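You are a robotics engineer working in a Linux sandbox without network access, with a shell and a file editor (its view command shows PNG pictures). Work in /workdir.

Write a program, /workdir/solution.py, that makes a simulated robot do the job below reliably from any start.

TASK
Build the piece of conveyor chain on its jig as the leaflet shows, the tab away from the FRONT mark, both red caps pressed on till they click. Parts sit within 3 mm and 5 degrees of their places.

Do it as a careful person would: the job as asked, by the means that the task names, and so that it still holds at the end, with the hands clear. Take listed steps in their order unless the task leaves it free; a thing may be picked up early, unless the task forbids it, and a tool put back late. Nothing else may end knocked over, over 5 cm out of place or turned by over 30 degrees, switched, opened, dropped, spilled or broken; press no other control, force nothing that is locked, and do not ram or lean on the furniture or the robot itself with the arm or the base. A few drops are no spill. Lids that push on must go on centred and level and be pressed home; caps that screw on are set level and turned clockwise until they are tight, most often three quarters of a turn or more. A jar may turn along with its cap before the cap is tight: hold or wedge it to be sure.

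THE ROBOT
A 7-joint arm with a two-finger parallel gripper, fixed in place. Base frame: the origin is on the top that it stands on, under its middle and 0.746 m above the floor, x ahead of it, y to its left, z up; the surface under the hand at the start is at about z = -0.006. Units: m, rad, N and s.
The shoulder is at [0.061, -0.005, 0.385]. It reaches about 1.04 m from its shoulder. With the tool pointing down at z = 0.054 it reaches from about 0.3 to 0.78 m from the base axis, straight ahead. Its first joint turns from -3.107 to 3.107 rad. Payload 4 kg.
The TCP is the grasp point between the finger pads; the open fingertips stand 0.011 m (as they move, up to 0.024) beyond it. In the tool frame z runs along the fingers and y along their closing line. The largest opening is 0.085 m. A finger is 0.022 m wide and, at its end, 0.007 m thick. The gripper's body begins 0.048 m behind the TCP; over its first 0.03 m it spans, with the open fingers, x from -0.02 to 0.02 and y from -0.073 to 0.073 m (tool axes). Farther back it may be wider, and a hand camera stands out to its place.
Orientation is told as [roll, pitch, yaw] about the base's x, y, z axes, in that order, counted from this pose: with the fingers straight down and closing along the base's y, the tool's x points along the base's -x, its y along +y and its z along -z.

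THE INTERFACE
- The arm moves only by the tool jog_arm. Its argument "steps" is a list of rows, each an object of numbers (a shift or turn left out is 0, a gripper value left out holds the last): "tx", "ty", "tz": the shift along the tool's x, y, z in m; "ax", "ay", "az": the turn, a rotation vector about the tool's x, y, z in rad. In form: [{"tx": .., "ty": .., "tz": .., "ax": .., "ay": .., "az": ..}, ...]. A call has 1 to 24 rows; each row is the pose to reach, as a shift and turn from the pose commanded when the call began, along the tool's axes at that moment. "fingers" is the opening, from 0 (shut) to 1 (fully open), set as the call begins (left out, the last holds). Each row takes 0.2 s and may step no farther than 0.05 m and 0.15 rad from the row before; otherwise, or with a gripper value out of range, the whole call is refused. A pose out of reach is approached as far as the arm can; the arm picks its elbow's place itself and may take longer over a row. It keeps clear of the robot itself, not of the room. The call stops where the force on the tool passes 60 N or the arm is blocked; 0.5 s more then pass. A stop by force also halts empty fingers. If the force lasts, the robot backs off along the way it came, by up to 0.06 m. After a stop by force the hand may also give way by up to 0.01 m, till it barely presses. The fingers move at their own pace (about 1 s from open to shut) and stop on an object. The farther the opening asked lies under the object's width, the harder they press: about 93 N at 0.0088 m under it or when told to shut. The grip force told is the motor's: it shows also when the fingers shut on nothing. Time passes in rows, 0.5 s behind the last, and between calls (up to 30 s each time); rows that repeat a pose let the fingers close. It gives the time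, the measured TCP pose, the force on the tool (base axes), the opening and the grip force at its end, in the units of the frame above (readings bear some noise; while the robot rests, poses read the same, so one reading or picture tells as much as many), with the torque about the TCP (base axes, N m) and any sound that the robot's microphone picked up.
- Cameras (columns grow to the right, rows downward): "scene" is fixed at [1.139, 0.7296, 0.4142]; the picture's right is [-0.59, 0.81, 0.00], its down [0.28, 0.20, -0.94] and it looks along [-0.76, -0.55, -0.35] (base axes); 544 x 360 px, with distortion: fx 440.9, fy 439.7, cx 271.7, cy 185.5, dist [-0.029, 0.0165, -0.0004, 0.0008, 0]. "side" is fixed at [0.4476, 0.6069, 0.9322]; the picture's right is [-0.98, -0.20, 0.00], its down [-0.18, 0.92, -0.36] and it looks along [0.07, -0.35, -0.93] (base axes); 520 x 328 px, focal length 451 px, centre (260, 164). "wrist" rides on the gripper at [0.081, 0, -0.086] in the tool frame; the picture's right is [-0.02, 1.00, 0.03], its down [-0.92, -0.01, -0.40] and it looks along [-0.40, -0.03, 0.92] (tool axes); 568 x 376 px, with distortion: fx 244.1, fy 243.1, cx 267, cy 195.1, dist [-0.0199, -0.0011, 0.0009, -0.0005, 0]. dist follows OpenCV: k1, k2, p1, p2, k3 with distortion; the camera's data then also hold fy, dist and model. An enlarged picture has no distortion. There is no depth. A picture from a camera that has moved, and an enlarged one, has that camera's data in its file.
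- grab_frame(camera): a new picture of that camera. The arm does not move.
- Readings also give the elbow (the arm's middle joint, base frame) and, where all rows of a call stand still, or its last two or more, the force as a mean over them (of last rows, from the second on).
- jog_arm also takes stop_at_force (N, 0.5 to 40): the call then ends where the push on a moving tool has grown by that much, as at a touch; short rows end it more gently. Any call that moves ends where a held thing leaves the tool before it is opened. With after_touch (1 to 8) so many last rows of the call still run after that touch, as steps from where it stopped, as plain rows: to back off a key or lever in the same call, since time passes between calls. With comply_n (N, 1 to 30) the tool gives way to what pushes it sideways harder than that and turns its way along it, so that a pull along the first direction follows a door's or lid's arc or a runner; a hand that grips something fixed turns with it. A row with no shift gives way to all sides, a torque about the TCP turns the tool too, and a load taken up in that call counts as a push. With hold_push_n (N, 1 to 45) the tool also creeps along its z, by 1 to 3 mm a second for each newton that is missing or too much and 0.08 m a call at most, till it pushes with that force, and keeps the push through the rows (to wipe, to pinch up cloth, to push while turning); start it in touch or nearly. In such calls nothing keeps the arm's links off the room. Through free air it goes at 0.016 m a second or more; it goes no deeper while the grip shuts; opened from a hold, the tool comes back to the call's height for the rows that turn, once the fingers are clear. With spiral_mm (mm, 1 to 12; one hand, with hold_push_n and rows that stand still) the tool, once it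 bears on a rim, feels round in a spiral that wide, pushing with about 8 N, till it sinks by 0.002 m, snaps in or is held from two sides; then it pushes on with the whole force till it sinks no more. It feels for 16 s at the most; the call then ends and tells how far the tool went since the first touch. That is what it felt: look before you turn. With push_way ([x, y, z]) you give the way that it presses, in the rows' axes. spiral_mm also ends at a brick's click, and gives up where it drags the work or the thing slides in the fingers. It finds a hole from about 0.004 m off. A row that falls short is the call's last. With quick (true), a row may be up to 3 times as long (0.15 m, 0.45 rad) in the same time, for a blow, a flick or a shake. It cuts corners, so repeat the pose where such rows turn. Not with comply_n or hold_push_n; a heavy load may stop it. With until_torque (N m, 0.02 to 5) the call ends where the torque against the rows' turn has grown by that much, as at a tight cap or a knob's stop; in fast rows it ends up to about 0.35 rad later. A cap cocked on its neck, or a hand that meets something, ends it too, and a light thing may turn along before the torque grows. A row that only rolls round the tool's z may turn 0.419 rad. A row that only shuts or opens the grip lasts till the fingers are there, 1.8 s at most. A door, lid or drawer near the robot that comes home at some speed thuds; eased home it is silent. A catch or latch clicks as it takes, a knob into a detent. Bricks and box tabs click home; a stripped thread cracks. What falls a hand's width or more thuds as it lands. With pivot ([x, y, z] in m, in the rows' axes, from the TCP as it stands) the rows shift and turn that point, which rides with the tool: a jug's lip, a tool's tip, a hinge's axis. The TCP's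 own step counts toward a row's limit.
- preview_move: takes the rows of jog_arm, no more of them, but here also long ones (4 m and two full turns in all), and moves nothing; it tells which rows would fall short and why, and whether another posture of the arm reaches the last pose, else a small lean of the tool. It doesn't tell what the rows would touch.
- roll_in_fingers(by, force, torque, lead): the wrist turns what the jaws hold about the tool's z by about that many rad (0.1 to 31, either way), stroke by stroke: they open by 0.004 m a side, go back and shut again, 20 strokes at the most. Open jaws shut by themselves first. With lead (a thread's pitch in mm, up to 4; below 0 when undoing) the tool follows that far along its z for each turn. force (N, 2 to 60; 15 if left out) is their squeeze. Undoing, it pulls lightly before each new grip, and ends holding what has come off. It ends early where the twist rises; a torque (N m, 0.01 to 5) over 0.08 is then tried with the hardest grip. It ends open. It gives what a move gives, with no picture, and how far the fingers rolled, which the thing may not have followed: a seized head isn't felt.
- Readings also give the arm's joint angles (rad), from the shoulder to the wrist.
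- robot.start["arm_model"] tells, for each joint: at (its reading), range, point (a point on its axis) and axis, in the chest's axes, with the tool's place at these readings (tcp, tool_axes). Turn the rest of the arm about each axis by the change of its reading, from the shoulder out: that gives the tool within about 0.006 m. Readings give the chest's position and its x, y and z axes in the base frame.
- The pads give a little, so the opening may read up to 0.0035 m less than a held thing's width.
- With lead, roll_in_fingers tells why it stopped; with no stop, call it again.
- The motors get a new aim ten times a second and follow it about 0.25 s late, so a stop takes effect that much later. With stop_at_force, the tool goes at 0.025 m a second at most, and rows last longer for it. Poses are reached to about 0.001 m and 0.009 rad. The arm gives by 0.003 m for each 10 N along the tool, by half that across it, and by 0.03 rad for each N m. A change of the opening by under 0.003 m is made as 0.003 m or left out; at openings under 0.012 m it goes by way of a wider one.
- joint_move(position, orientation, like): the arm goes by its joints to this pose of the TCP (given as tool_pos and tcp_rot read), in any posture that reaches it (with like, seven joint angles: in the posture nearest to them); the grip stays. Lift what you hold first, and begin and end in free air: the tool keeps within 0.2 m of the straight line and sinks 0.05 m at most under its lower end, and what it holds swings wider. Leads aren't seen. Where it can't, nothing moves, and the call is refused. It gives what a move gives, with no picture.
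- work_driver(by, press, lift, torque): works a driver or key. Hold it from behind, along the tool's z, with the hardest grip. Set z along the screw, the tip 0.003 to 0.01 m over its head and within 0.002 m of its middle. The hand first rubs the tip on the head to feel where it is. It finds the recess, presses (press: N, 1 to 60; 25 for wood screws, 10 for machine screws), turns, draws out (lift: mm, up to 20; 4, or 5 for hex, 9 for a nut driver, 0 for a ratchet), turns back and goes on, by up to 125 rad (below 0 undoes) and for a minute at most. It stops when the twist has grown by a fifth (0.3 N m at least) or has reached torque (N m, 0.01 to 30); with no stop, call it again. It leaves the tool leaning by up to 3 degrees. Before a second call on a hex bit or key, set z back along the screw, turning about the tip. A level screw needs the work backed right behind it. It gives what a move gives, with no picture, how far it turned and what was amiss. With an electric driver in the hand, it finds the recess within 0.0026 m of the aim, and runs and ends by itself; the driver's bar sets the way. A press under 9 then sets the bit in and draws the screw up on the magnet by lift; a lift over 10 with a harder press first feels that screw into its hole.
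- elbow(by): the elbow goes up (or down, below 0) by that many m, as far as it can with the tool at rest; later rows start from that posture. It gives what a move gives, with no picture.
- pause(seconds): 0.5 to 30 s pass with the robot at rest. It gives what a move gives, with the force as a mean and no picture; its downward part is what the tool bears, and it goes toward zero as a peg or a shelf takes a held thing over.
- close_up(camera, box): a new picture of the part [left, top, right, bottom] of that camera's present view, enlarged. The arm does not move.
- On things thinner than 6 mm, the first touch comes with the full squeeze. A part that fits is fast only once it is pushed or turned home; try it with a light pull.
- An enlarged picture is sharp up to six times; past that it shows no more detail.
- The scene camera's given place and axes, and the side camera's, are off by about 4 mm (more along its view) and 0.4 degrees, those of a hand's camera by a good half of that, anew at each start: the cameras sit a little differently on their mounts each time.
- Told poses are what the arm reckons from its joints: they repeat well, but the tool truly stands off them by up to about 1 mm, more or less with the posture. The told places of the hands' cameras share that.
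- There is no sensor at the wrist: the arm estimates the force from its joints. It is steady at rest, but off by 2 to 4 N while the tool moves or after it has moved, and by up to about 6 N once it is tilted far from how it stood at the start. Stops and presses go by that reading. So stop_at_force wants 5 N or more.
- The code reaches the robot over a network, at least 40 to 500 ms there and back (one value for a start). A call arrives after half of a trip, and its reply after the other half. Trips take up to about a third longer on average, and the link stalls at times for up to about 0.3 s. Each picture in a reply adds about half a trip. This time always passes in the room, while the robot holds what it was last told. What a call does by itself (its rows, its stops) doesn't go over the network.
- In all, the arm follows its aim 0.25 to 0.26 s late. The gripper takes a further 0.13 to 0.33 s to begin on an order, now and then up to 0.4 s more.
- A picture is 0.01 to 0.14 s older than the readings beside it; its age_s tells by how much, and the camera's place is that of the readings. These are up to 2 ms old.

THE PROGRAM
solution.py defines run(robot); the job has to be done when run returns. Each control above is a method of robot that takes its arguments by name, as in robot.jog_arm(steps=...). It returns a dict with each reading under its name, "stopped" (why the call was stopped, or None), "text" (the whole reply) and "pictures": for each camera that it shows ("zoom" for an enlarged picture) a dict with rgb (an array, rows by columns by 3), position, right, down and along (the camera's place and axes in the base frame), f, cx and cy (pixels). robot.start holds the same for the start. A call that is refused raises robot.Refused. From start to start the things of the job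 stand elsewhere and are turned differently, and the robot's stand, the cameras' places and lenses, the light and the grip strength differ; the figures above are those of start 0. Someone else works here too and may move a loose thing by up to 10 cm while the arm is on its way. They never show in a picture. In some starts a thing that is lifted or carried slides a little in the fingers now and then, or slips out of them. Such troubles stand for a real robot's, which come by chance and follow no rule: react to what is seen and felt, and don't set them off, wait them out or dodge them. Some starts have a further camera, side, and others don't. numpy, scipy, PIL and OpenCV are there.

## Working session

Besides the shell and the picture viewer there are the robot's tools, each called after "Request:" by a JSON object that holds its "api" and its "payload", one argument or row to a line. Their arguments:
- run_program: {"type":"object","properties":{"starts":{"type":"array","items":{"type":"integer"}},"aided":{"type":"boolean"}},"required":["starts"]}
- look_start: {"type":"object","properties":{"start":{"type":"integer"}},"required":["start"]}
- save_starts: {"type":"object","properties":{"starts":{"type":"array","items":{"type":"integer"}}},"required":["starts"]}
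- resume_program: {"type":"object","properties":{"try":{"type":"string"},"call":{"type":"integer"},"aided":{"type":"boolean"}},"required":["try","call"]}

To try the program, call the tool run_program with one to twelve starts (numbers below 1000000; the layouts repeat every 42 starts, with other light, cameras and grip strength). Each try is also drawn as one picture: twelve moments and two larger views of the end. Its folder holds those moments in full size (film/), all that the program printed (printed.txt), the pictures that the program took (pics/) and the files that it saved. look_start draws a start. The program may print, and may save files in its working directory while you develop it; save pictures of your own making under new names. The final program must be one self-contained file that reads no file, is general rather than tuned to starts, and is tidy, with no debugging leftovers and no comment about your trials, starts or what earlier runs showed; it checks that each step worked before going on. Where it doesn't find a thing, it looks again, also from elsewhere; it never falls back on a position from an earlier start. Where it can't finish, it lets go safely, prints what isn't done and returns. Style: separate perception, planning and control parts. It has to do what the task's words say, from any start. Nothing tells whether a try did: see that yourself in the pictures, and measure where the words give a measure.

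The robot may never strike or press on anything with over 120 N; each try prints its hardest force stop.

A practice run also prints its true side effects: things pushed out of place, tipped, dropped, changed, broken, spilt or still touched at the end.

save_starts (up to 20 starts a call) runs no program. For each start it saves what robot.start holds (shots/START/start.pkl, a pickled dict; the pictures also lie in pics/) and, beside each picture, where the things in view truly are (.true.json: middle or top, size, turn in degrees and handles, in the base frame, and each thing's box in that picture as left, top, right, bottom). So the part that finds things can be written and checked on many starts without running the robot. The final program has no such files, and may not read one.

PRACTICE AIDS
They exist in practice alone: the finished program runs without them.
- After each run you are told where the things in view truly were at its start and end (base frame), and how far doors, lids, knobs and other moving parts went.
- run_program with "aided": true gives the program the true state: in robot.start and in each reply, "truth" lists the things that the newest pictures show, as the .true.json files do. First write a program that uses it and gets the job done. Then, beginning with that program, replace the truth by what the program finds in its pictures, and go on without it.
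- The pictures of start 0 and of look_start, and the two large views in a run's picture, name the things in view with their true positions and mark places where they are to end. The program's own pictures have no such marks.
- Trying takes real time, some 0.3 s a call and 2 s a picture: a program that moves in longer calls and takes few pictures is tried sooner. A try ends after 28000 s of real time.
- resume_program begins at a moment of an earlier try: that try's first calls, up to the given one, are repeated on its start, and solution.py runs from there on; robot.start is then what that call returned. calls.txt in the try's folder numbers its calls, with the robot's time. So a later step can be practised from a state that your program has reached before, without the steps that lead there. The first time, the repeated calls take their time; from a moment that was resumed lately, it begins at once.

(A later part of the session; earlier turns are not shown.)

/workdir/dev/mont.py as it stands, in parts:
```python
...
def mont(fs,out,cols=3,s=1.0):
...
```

View /workdir/pics/m_wrist.png

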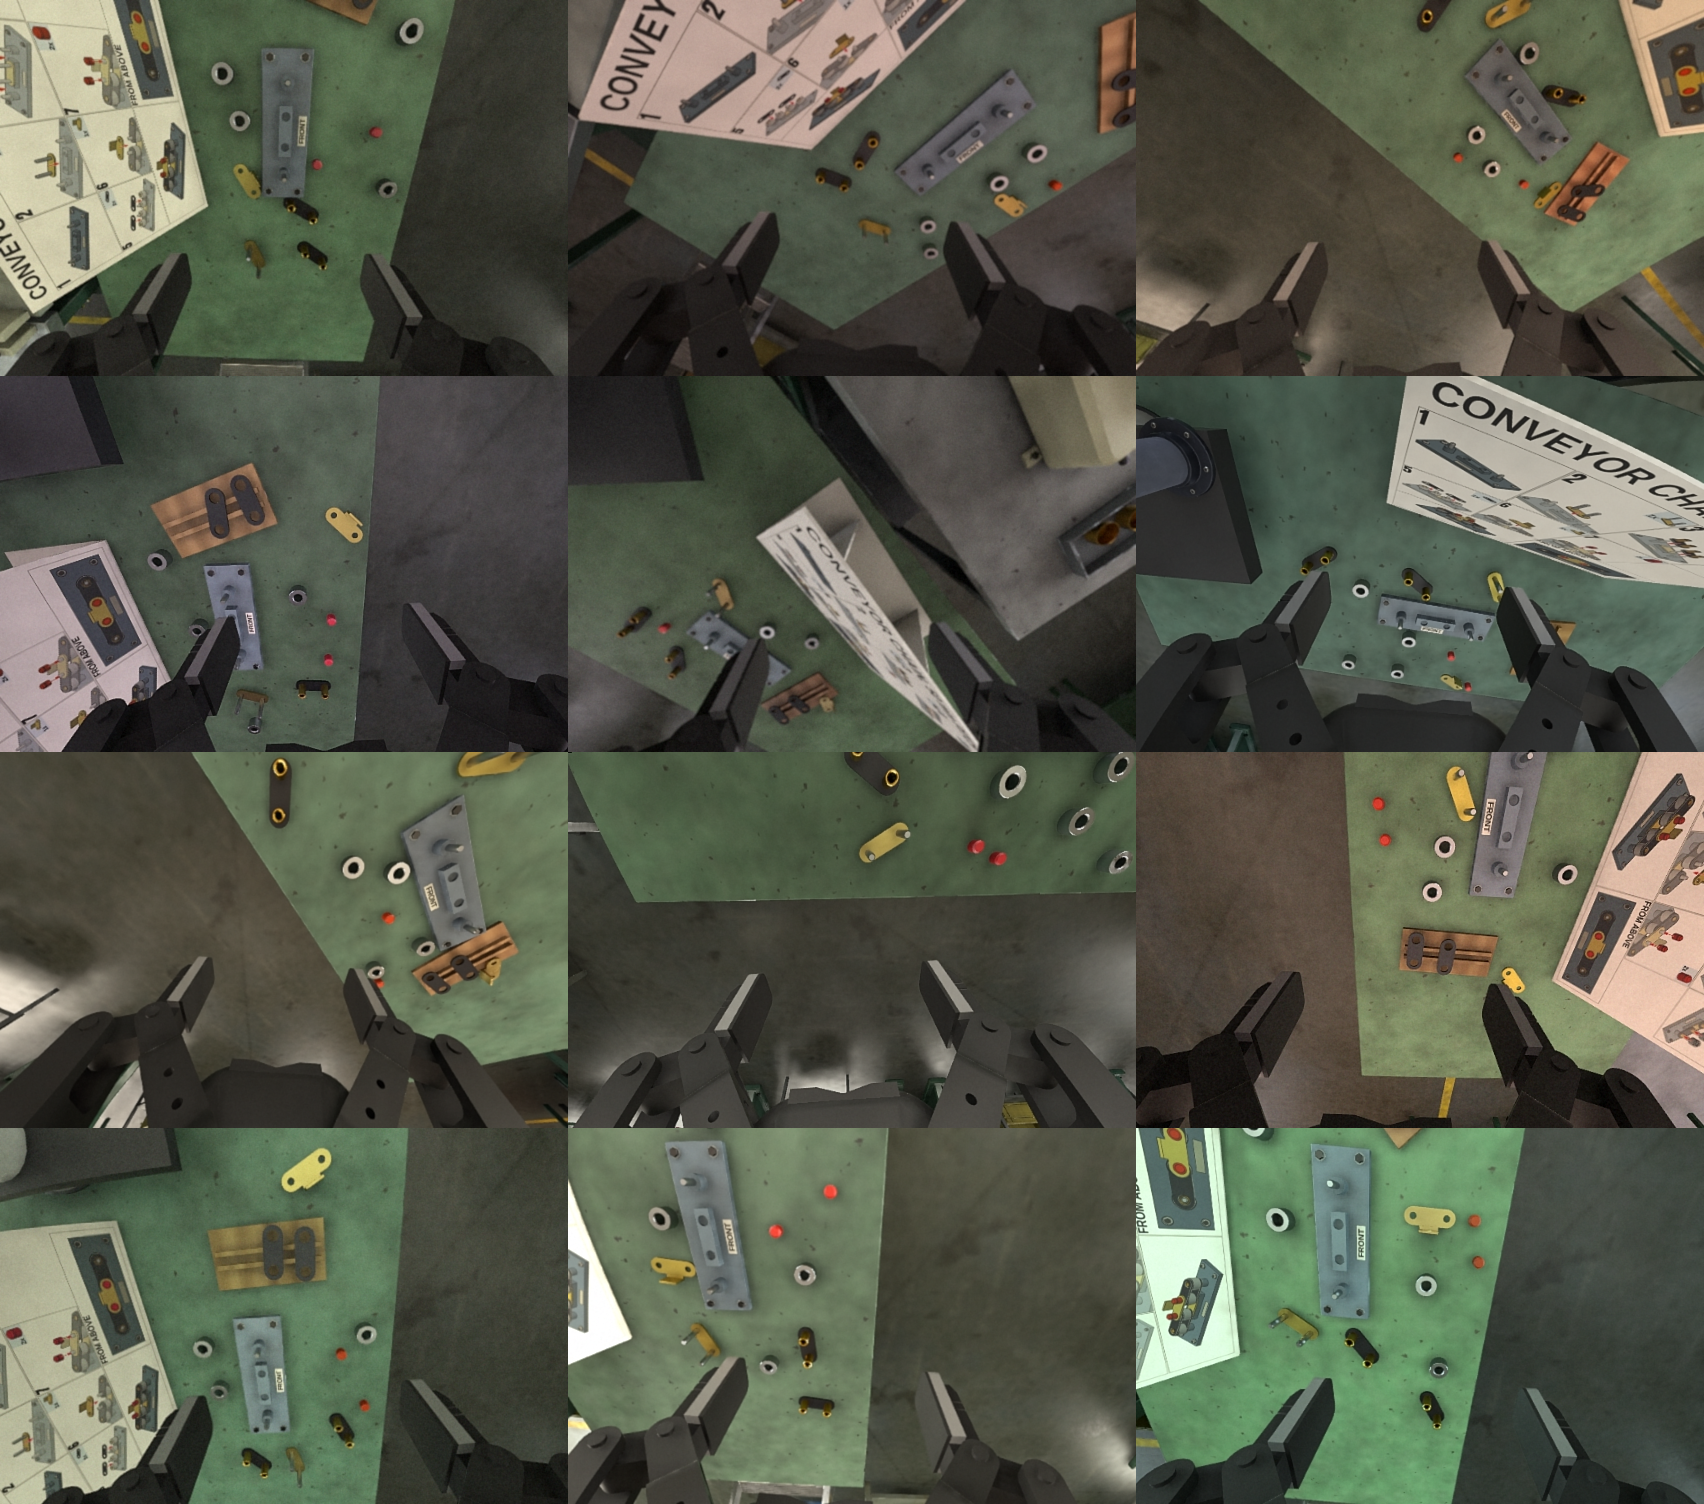

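View /workdir/pics/m_scene.png

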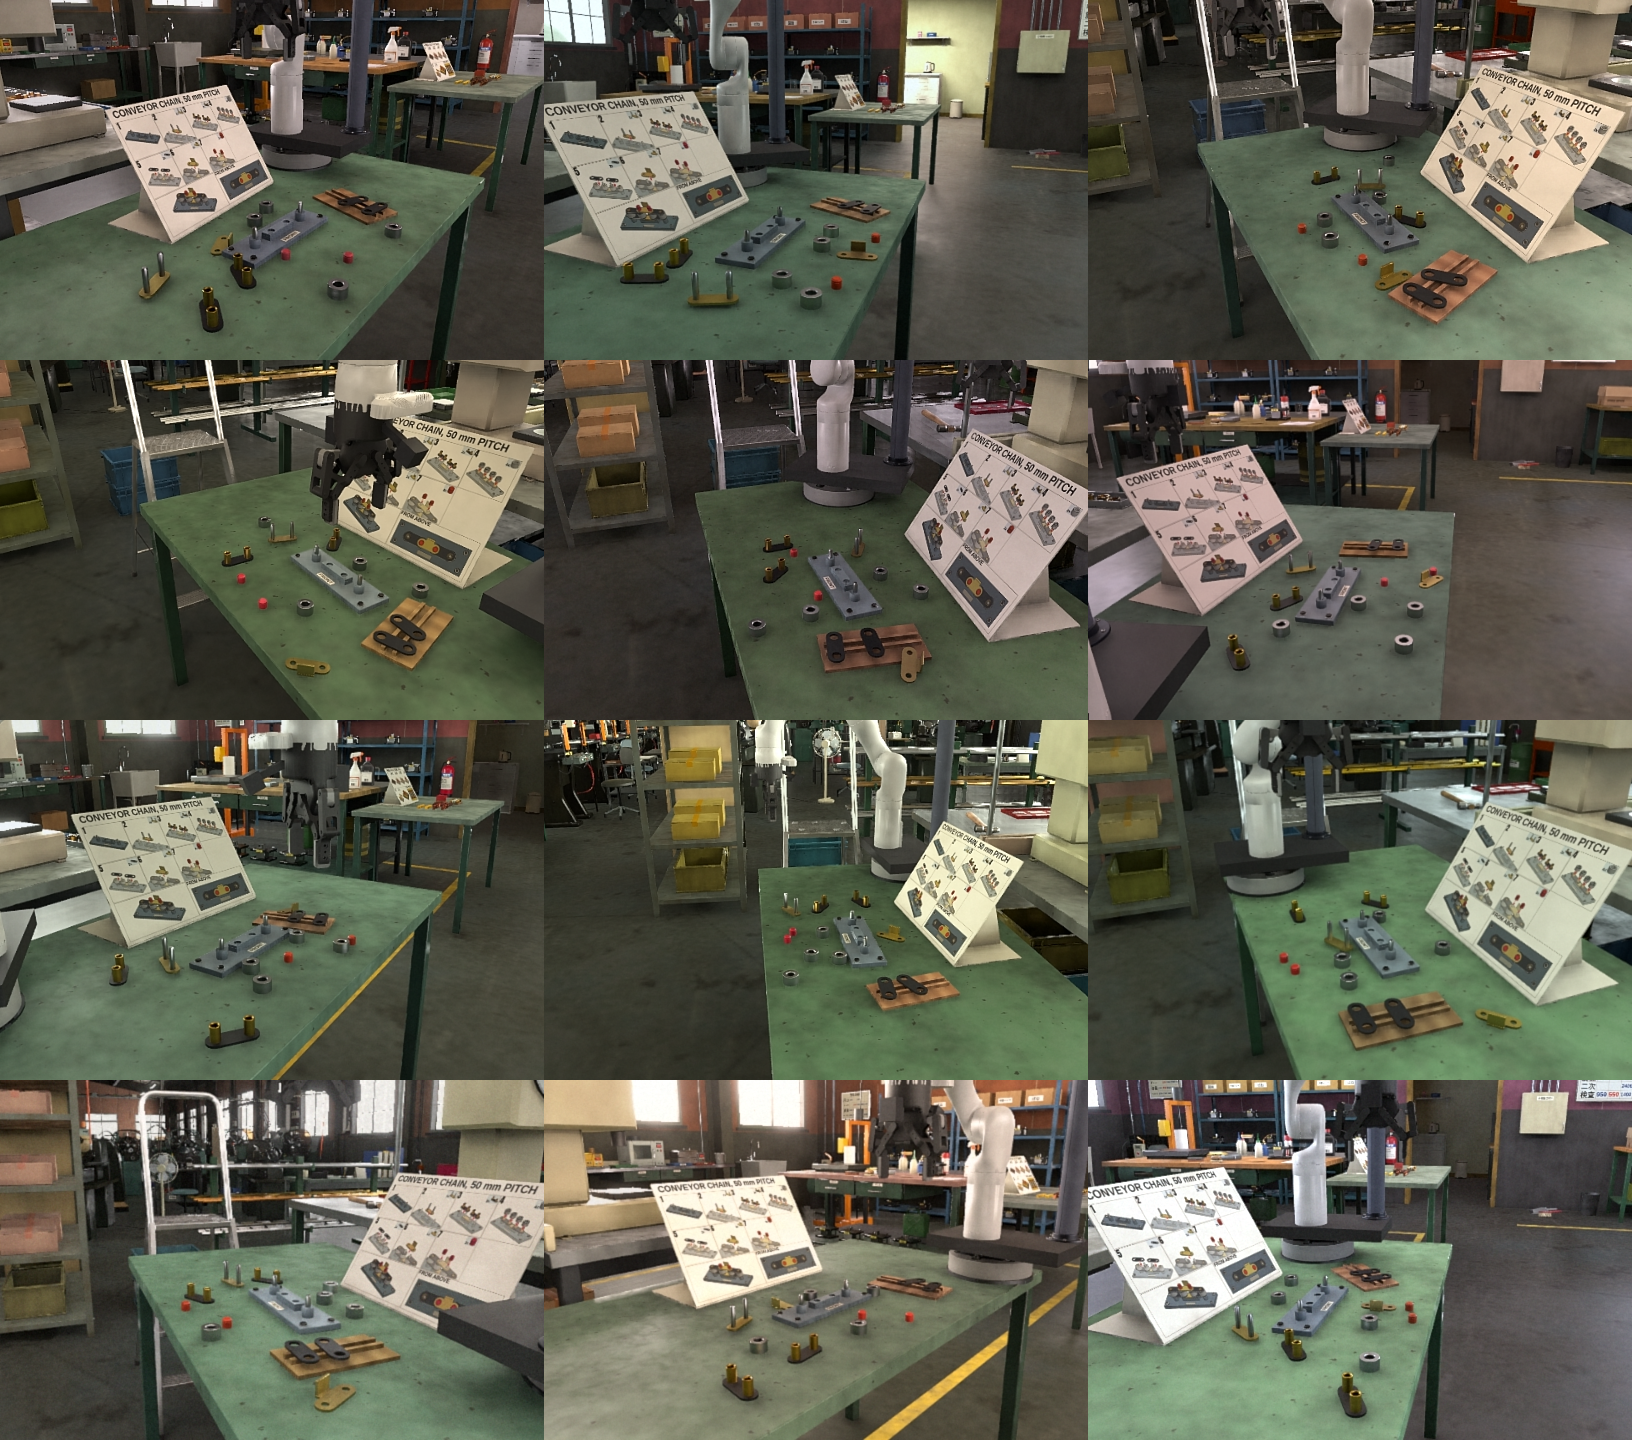

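View /workdir/pics/m_side.png

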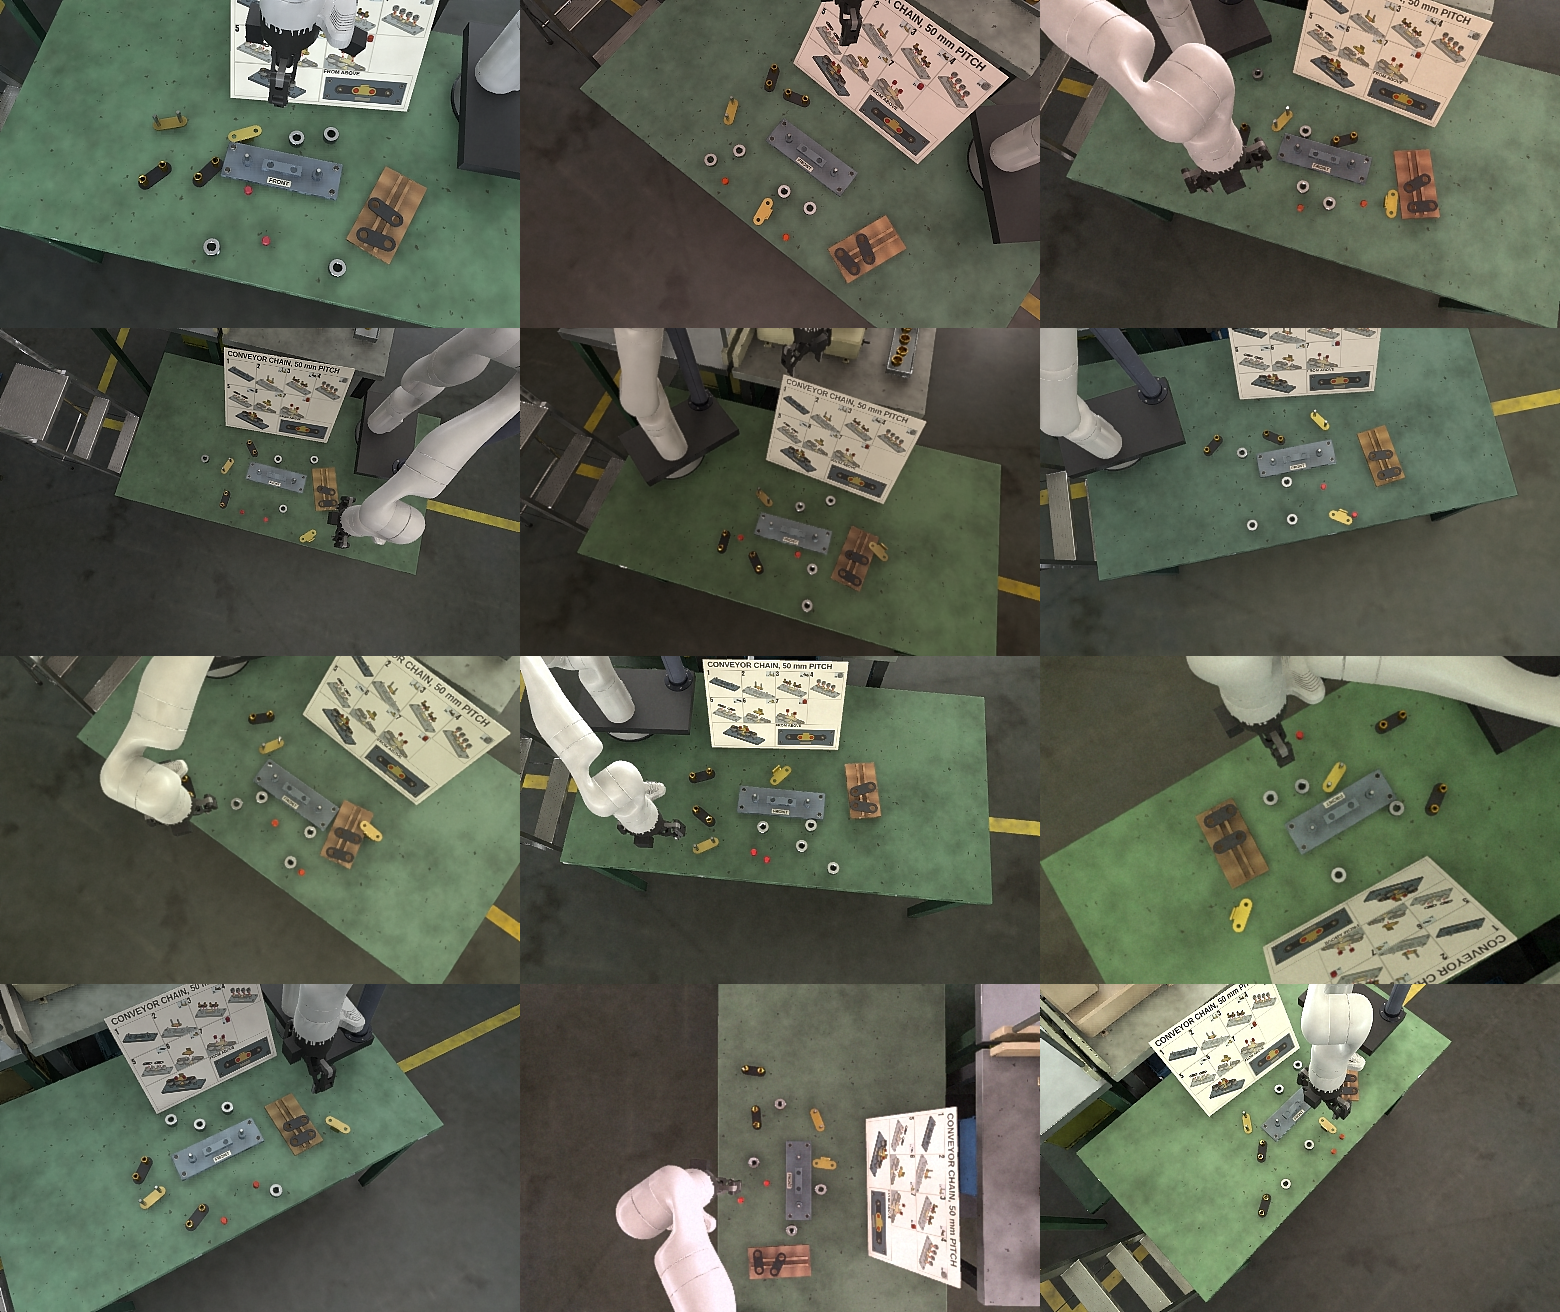

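```bash
cd /workdir; cat > dev/base.py <<'E'
import numpy as np, cv2, pickle
from scipy.spatial.transform import Rotation as Rot
DOWN=np.diag([-1.,1.,-1.])
def pose_of(r): return np.array(r['tool_pos'],float), Rot.from_euler('xyz',r['tcp_rot']).as_matrix()@DOWN
def yawR(a,pitch=0,roll=0): return Rot.from_euler('xyz',[roll,pitch,a]).as_matrix()@DOWN
class Arm:
    def __init__(s,robot):
        s.r=robot; s.p,s.R=pose_of(robot.start); s.last=robot.start; s.log=[]
    def move(s,p,R=None,step=0.04,astep=0.14,hold=0,**kw):
        p=np.array(p,float); R=s.R if R is None else R
        d=p-s.p; w=Rot.from_matrix(s.R.T@R).as_rotvec()
        n=max(1,int(np.ceil(max(np.linalg.norm(d)/step,np.linalg.norm(w)/astep))))
        way=[(s.p+d*k/n,s.R@Rot.from_rotvec(w*k/n).as_matrix()) for k in range(1,n+1)]
        way+=[way[-1]]*hold
        while way:
            part,way=way[:20],way[20:]
            rows=[dict(zip(['tx','ty','tz','ax','ay','az'],map(float,np.r_[s.R.T@(q-s.p),Rot.from_matrix(s.R.T@Q).as_rotvec()]))) for q,Q in part]
            s.last=s.r.jog_arm(steps=rows,**kw)
            s.p,s.R=part[-1]
            if s.last['stopped']:
                s.p,s.R=pose_of(s.last); break
        return s.last
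    def snap(s,name,cam='wrist',box=None):
        r=s.r.grab_frame(camera=cam) if box is None else s.r.close_up(camera=cam,box=[int(b) for b in box])
        s.log.append((name,r)); return r
    def save(s): pickle.dump(s.log,open('log.pkl','wb'))
def proj(c,P):
    P=np.atleast_2d(P)-c['position']; z=P@c['along']; x=P@c['right']/z; y=P@c['down']/z
    if 'dist' in c and c['dist'] is not None:
        k1,k2,p1,p2,k3=c['dist']; r2=x*x+y*y; g=1+k1*r2+k2*r2**2+k3*r2**3
        x,y=x*g+2*p1*x*y+p2*(r2+2*x*x),y*g+p1*(r2+2*y*y)+2*p2*x*y
    return np.c_[c['f']*x+c['cx'],c.get('fy',c['f'])*y+c['cy']]
E
cat dev/base.py > solution.py; cat >> solution.py <<'E'
def run(robot):
    a=Arm(robot)
    r=a.snap('leaf','scene',[100,80,280,245]); print(r['text']); print({k:(v if k!='rgb' else v.shape) for k,v in r['pictures']['zoom'].items()}, r.keys())
    r=a.move([0.43,0.17,0.30],yawR(-np.pi/2+0.1)); print(r['text'], r.keys(), r['pictures'].keys())
    r=a.snap('leafw'); print(r['text'])
    c=r['pictures']['wrist']
    for i,b in enumerate([[100,100,290,230],[260,100,450,230],[100,200,290,330],[260,200,450,330]]):
        r=a.snap('lz%d'%i,'wrist',b); print({k:(v if k!='rgb' else v.shape) for k,v in r['pictures']['zoom'].items()})
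    def look(name,P,yaw,h=0.10,half=0.06):
        r=a.move([P[0],P[1],h],yawR(yaw)); print(name,r['tool_pos'],r['tcp_rot'],r['joint angles'],r['contact_force'],r['stopped'])
        c=a.snap(name)['pictures']['wrist']
        u,v=proj(c,P)[0]; s=half*c['f']/((np.array(P)-c['position'])@c['along'])
        a.snap(name+'z','wrist',[u-s,v-s*.75,u+s,v+s*.75])
    a.move([0.47,0.27,0.2])
    look('jig',[0.47,0.27,0.01],-np.pi/2,half=0.14)
    look('tab',[0.568,0.195,0.005],-np.pi/2+0.49)
    look('pin',[0.743,0.2,0.02],-np.pi/2+0.37)
    look('bush',[0.631,0.298,0.01],-np.pi/2+1)
    look('roll',[0.582,0.459,0.005],0,half=0.03)
    look('cap',[0.476,0.424,0.005],0,half=0.03)
    look('plate',[0.25,0.35,0.01],-np.pi/2,half=0.1)
    a.save()
E
```

```text
(no output)
```

Request:
{"api": "run_program", "payload": {
  "starts": [0],
  "aided": true
}}

```text
start 0: the program ran to its end; ended at 22 s after 29 calls; force stops 0; side effects: none; picture: runs/002_start0/film.png
truly, at the start (base frame, m): pin link middle [0.743, 0.2, 0.021], turned -159.0 degrees; bush link middle [0.743, 0.328, 0.009], turned 51.0 degrees; inner link plate middle [0.256, 0.379, 0.012], turned 169.0 degrees; bush link middle [0.631, 0.298, 0.009], turned 57.0 degrees; inner link plate middle [0.242, 0.317, 0.012], turned -29.0 degrees; chain roller middle [0.325, 0.451, 0.005], turned 121.0 degrees; chain roller middle [0.453, 0.185, 0.005], turned -78.0 degrees; chain roller middle [0.582, 0.459, 0.005], turned 146.0 degrees; chain roller middle [0.378, 0.162, 0.005], turned 40.0 degrees; tab plate middle [0.568, 0.195, 0.006], turned 28.0 degrees; pin cap middle [0.534, 0.323, 0.003], turned -174.0 degrees; pin cap middle [0.476, 0.424, 0.003], turned 123.0 degrees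; leaflet middle [0.428, -0.008, 0.124], turned -174.0 degrees; link plate rest middle [0.235, 0.316, 0.002], turned 160.0 degrees
truly, at the end (base frame, m): pin link middle [0.743, 0.2, 0.021], turned -159.0 degrees; bush link middle [0.743, 0.328, 0.009], turned 51.0 degrees; inner link plate middle [0.256, 0.379, 0.012], turned 169.0 degrees; bush link middle [0.631, 0.298, 0.009], turned 57.0 degrees; inner link plate middle [0.242, 0.317, 0.012], turned -29.0 degrees; chain roller middle [0.325, 0.451, 0.005], turned 121.0 degrees; chain roller middle [0.453, 0.185, 0.005], turned -78.0 degrees; chain roller middle [0.582, 0.459, 0.005], turned 146.0 degrees; chain roller middle [0.378, 0.162, 0.005], turned 40.0 degrees; tab plate middle [0.568, 0.195, 0.006], turned 28.0 degrees; pin cap middle [0.534, 0.323, 0.003], turned -174.0 degrees; pin cap middle [0.476, 0.424, 0.003], turned 123.0 degrees; link plate rest middle [0.235, 0.316, 0.002], turned 160.0 degrees; leaflet middle [0.428, -0.008, 0.124], turned -174.0 degrees
orce: [1.0, -1.2, 4.3]
wrist_torque: [0.17, 0.16, -0.05]
opening: 0.0852
gripper_force: 0.1
joint angles: [0.354, 0.353, -0.094, 1.791, 0.035, 1.002, 1.204]
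elbow: [0.198, 0.0449, 0.7799]
joints allow a turn about the tool's z of: [5.411, -2.967]
chest position: [-0.0, -0.0001, 0.3849]
chest axes: [[1.0, 0.0, 0.0], [0.0, 1.0, 0.0], [0.0, 0.0, 1.0]] dict_keys(['stopped', 'text', 't', 'tool_pos', 'tcp_rot', 'contact_force', 'wrist_torque', 'opening', 'gripper_force', 'joint angles', 'elbow', "joints allow a turn about the tool's z of", 'chest position', 'chest axes', 'truth', 'pictures']) dict_keys([])
taken
{'position': array([0.4217, 0.2511, 0.3868]), 'right': array([ 0.9962,  0.0822, -0.0291]), 'down': array([ 0.0871, -0.9128,  0.3991]), 'along': array([ 0.0062, -0.4002, -0.9164]), 'f': 694.9, 'cx': 491.9, 'cy': 275.9, 'age_s': 0.039, 'rgb': (377, 568, 3)}
{'position': array([0.4217, 0.2511, 0.3867]), 'right': array([ 0.9961,  0.0827, -0.0293]), 'down': array([ 0.0876, -0.9127,  0.3993]), 'along': array([ 0.0062, -0.4003, -0.9164]), 'f': 692.6, 'cx': 29.6, 'cy': 276.1, 'age_s': 0.025, 'rgb': (377, 568, 3)}
{'position': array([0.4217, 0.2511, 0.3867]), 'right': array([ 0.9961,  0.0829, -0.0295]), 'down': array([ 0.0879, -0.9126,  0.3994]), 'along': array([ 0.0062, -0.4004, -0.9163]), 'f': 693.5, 'cx': 491.7, 'cy': -13.8, 'age_s': 0.044, 'rgb': (377, 568, 3)}
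{'position': array([0.4217, 0.2511, 0.3867]), 'right': array([ 0.9961,  0.0829, -0.0295]), 'down': array([ 0.0879, -0.9126,  0.3993]), 'along': array([ 0.0061, -0.4004, -0.9163]), 'f': 691.2, 'cx': 29.6, 'cy': -13.7, 'age_s': 0.02, 'rgb': (377, 568, 3)}
jig [0.4697, 0.2696, 0.0992] [-0.004, 0.0, -1.574] [0.557, 0.838, -0.033, 1.698, 0.04, 0.611, 0.955] [-0.1, -0.8, 1.0] None
tab [0.5685, 0.1941, 0.1001] [0.0, 0.0, -1.08] [0.25, 0.927, -0.195, 1.485, 0.229, 0.752, 1.524] [0.3, -1.9, 1.4] None
pin [0.7433, 0.2005, 0.1002] [-0.005, 0.003, -1.203] [0.25, 1.337, -0.161, 0.478, 0.159, 1.337, 1.614] [2.2, -0.9, 1.3] None
bush [0.6309, 0.298, 0.1006] [0.002, -0.005, -0.571] [0.372, 1.122, -0.269, 1.018, 0.288, 1.031, 1.93] [1.2, -0.3, 0.9] None
roll [0.5833, 0.4583, 0.0999] [0.0, 0.002, 0.003] [0.618, 1.286, -0.379, 0.646, 0.38, 1.255, 2.292] [0.9, -0.7, 1.1] None
cap [0.4761, 0.4246, 0.0992] [0.0, 0.004, 0.002] [0.609, 1.044, -0.374, 1.257, 0.407, 0.916, 2.084] [1.0, -1.6, 0.7] None
plate [0.2502, 0.3507, 0.1003] [-0.002, 0.002, -1.572] [1.11, 0.723, 0.061, 2.028, -0.113, 0.394, 0.609] [-0.2, 1.3, -0.1] None
```

```bash
cd /workdir; ls runs/002_start0 runs/002_start0/pics; head -c 1500 runs/002_start0/printed.txt; head -c 1500 runs/002_start0/calls.txt; python3 - <<'E'
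import pickle,cv2,sys
sys.path.insert(0,'dev');from mont import mont
L=pickle.load(open('runs/002_start0/log.pkl','rb'))
im={n:list(r['pictures'].values())[0]['rgb'][:,:,::-1].copy() for n,r in L}
print({n:i.shape for n,i in im.items()})
mont([im[k] for k in ['leaf','leafw','lz0','lz1','lz2','lz3']],'pics/a.png',2,1.3)
mont([im[k] for k in ['jig','jigz','tabz','pinz','bushz','rollz','capz','platez','plate']],'pics/b.png',3,1.0)
E
```

```text
runs/002_start0:
calls.txt
film
film.png
log.pkl
pics
printed.txt
solution.py

runs/002_start0/pics:
000_scene.json
000_scene.png
000_side.json
000_side.png
000_wrist.json
000_wrist.png
001_zoom.json
001_zoom.png
003_wrist.json
003_wrist.png
004_zoom.json
004_zoom.png
005_zoom.json
005_zoom.png
006_zoom.json
006_zoom.png
007_zoom.json
007_zoom.png
011_wrist.json
011_wrist.png
012_zoom.json
012_zoom.png
014_wrist.json
014_wrist.png
015_zoom.json
015_zoom.png
018_wrist.json
018_wrist.png
019_zoom.json
019_zoom.png
021_wrist.json
021_wrist.png
022_zoom.json
022_zoom.png
024_wrist.json
024_wrist.png
025_zoom.json
025_zoom.png
028_wrist.json
028_wrist.png
029_zoom.json
029_zoom.png
032_wrist.json
032_wrist.png
033_zoom.json
033_zoom.png
2.15 times; it has an f, cx and cy of its own
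{'position': array([1.139 , 0.7296, 0.4142]), 'right': array([-0.5891,  0.8081,  0.    ]), 'down': array([ 0.2793,  0.2036, -0.9384]), 'along': array([-0.7583, -0.5528, -0.3456]), 'f': 949.7, 'cx': 449.0, 'cy': 228.9, 'age_s': 0.076, 'rgb': (358, 544, 3)} dict_keys(['stopped', 'text', '2.15 times; it has an f, cx and cy of its own', 'truth', 'pictures'])
t: 3.0
tool_pos: [0.43, 0.17, 0.3006]
tcp_rot: [-0.004, 0.002, -1.477]
contact_force: [1.0, -1.2, 4.3]
wrist_torque: [0.17, 0.16, -0.05]
opening: 0.0852
gripper_force: 0.1
joint angles: [0.354, 0.353, -0.094, 1.791, 0.035, 1.002, 1.204]
elbow: [0.198, 0.0449, 0.7799]
joints allow a turn about the tool's z of: [5.411, -2.967]
chest position: [-0.0, -0.0001, 0.3849]
chest axes: [[1.0, 0.0, 0.0], [0.0, 1.0, 0.0], [0.0, 0.0, 1.0]] dict_keys(['stopped', 'text', 't', 'tool_pos', 'tcp_rot', 'contact_force', 'wrist_torque', 'opening', 'gripper_force', 'joint angles', 'elbow', "joints allow a turn about the tool's z of", 'chest position', 'chest axes', 'truth', 'pictures']) dict_keys([])
taken
{'position': array([0.4217, 0.2511, 0.3868]), 'right': array([ 0.9962,  0.0822, -0.0291]), 'down': array([ 0.0871, -0.9128,  0.3991]), 'along': array([ 0.0062, -0.4002, -0.9164]), 'f': 694.9, 'cx': 491.9, 'cy': 275.9, 'age_s': 0.039, 'rgb': (377, 568, 3)}
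{'position': array([0.4217, 0.2511, 0.3867]), 'right': array([ 0.9961,  0.0827, -0.0293]), 'down': array([ 0.0876, -0.9127,  0.3993]), 'along': arr1 0.1 s close_up
2 3.0 s jog_arm
3 3.1 s grab_frame
4 3.3 s close_up
5 3.6 s close_up
6 3.8 s close_up
7 4.0 s close_up
8 5.6 s jog_arm
9 6.8 s jog_arm
10 7.0 s grab_frame
11 7.2 s close_up
12 8.8 s jog_arm
13 8.9 s grab_frame
14 9.1 s close_up
15 10.9 s jog_arm
16 11.1 s grab_frame
17 11.3 s close_up
18 13.0 s jog_arm
19 13.1 s grab_frame
20 13.3 s close_up
21 15.8 s jog_arm
22 15.9 s grab_frame
23 16.1 s close_up
24 18.2 s jog_arm
25 18.3 s grab_frame
26 18.5 s close_up
27 21.7 s jog_arm
28 21.8 s grab_frame
29 22.0 s close_up
{'leaf': (358, 544, 3), 'leafw': (376, 568, 3), 'lz0': (377, 568, 3), 'lz1': (377, 568, 3), 'lz2': (377, 568, 3), 'lz3': (377, 568, 3), 'jig': (376, 568, 3), 'jigz': (377, 568, 3), 'tab': (376, 568, 3), 'tabz': (377, 568, 3), 'pin': (376, 568, 3), 'pinz': (377, 568, 3), 'bush': (376, 568, 3), 'bushz': (377, 568, 3), 'roll': (376, 568, 3), 'rollz': (377, 568, 3), 'cap': (376, 568, 3), 'capz': (377, 568, 3), 'plate': (376, 568, 3), 'platez': (377, 568, 3)}
```

View /workdir/pics/a.png

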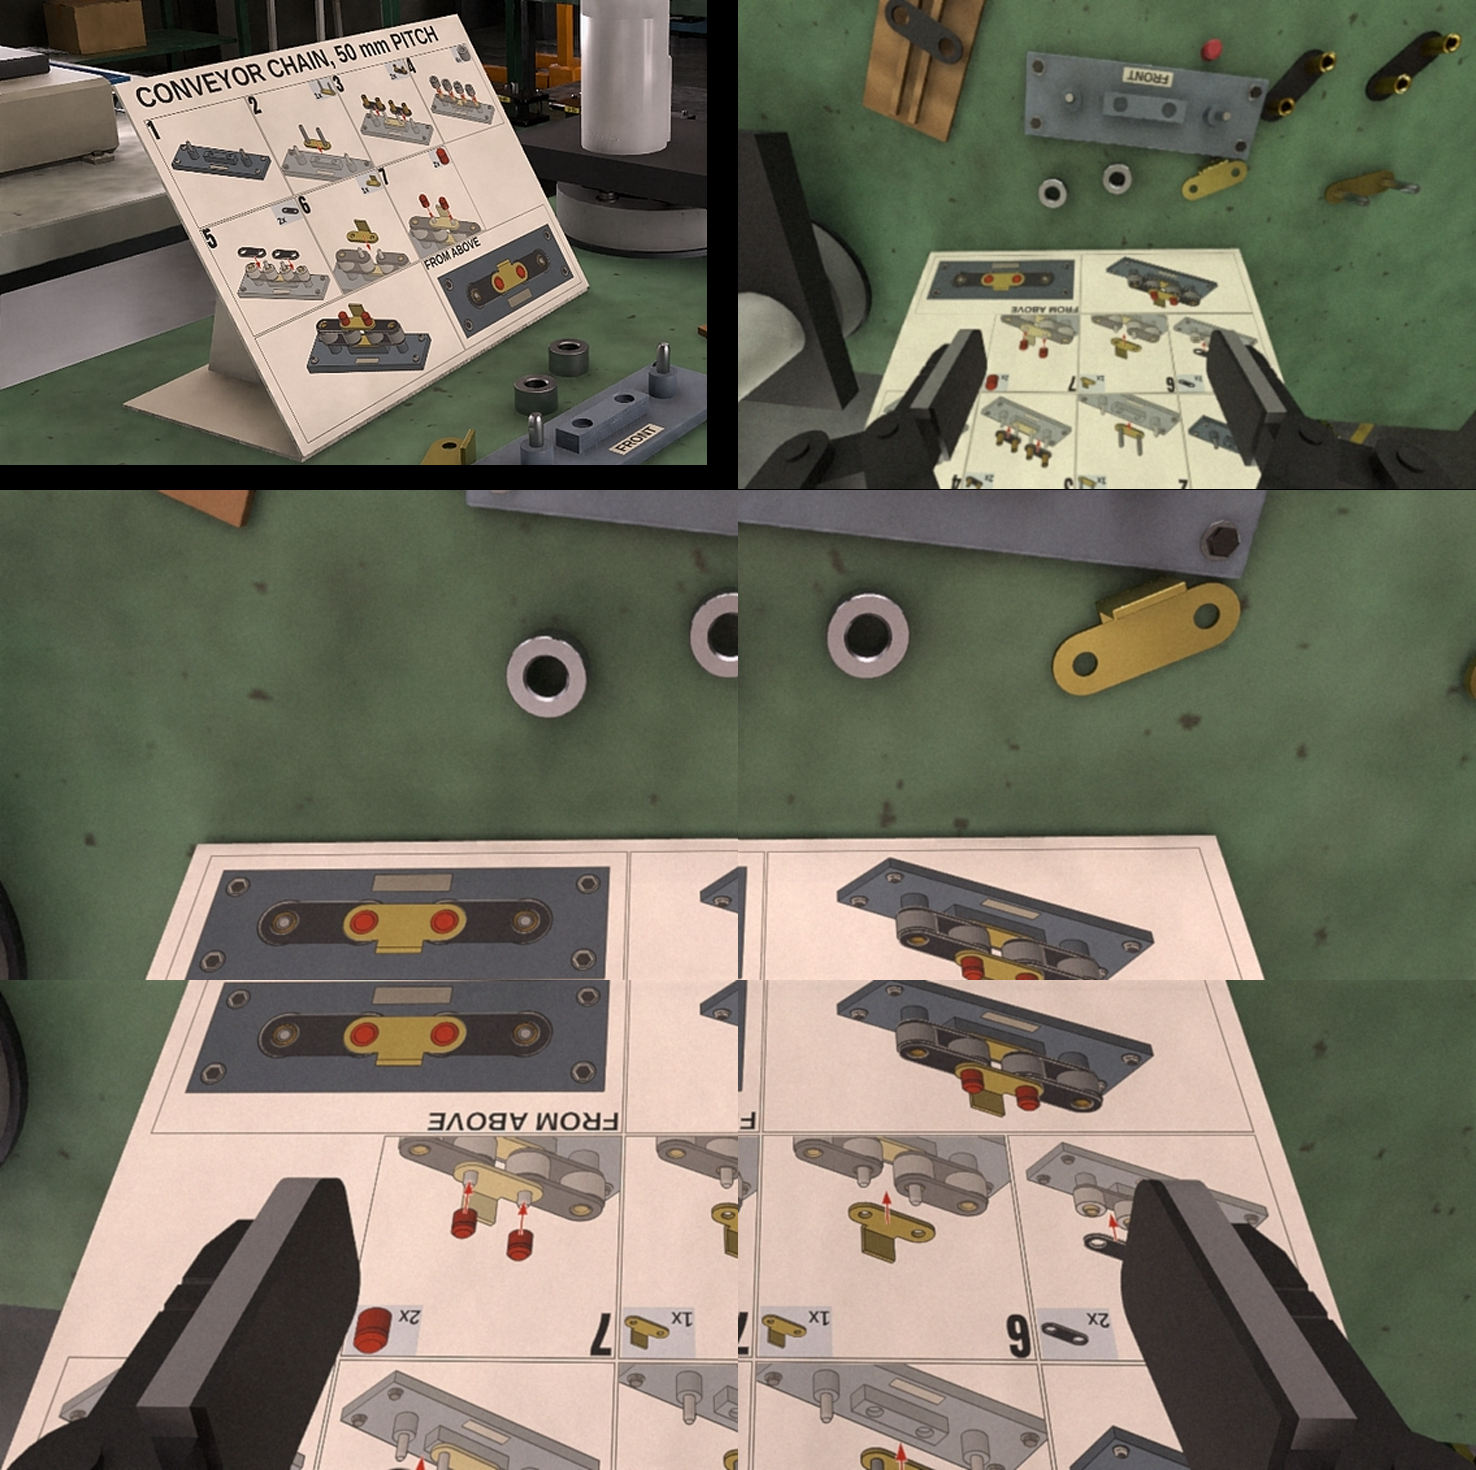

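View /workdir/pics/b.png

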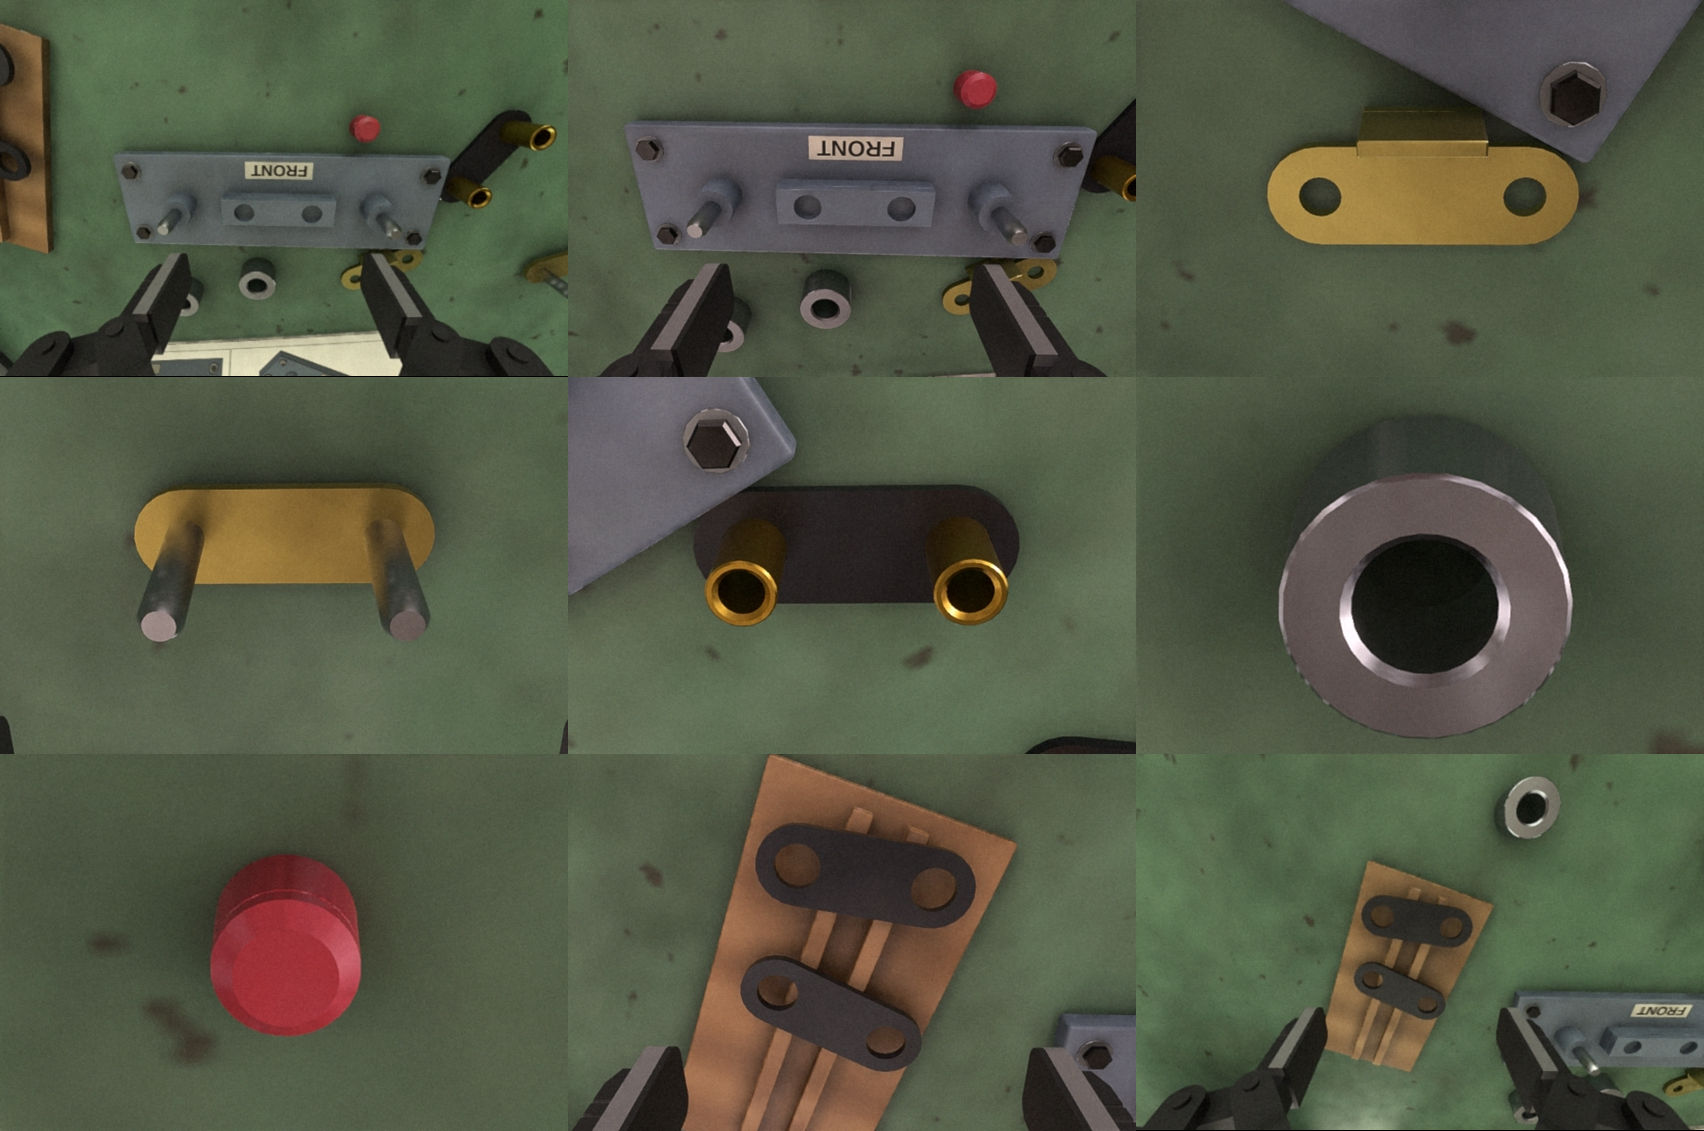

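Request:
{"api": "save_starts", "payload": {
  "starts": [42,43,44,45,46,47,48,49,50,51,52,53,54,55,56,57,58,59,60,61]
}}

```text
shots/42: start.pkl, pics/000_scene.true.json, pics/000_wrist.true.json, pics/000_side.true.json
shots/43: start.pkl, pics/000_scene.true.json, pics/000_wrist.true.json, pics/000_side.true.json
shots/44: start.pkl, pics/000_scene.true.json, pics/000_wrist.true.json, pics/000_side.true.json
shots/45: start.pkl, pics/000_scene.true.json, pics/000_wrist.true.json, pics/000_side.true.json
shots/46: start.pkl, pics/000_scene.true.json, pics/000_wrist.true.json, pics/000_side.true.json
shots/47: start.pkl, pics/000_scene.true.json, pics/000_wrist.true.json, pics/000_side.true.json
shots/48: start.pkl, pics/000_scene.true.json, pics/000_wrist.true.json, pics/000_side.true.json
shots/49: start.pkl, pics/000_scene.true.json, pics/000_wrist.true.json, pics/000_side.true.json
shots/50: start.pkl, pics/000_scene.true.json, pics/000_wrist.true.json, pics/000_side.true.json
shots/51: start.pkl, pics/000_scene.true.json, pics/000_wrist.true.json, pics/000_side.true.json
shots/52: start.pkl, pics/000_scene.true.json, pics/000_wrist.true.json, pics/000_side.true.json
shots/53: start.pkl, pics/000_scene.true.json, pics/000_wrist.true.json, pics/000_side.true.json
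shots/54: start.pkl, pics/000_scene.true.json, pics/000_wrist.true.json, pics/000_side.true.json
shots/55: start.pkl, pics/000_scene.true.json, pics/000_wrist.true.json, pics/000_side.true.json
shots/56: start.pkl, pics/000_scene.true.json, pics/000_wrist.true.json, pics/000_side.true.json
shots/57: start.pkl, pics/000_scene.true.json, pics/000_wrist.true.json, pics/000_side.true.json
shots/58: start.pkl, pics/000_scene.true.json, pics/000_wrist.true.json, pics/000_side.true.json
shots/59: start.pkl, pics/000_scene.true.json, pics/000_wrist.true.json, pics/000_side.true.json
shots/60: start.pkl, pics/000_scene.true.json, pics/000_wrist.true.json, pics/000_side.true.json
shots/61: start.pkl, pics/000_scene.true.json, pics/000_wrist.true.json, pics/000_side.true.json
```

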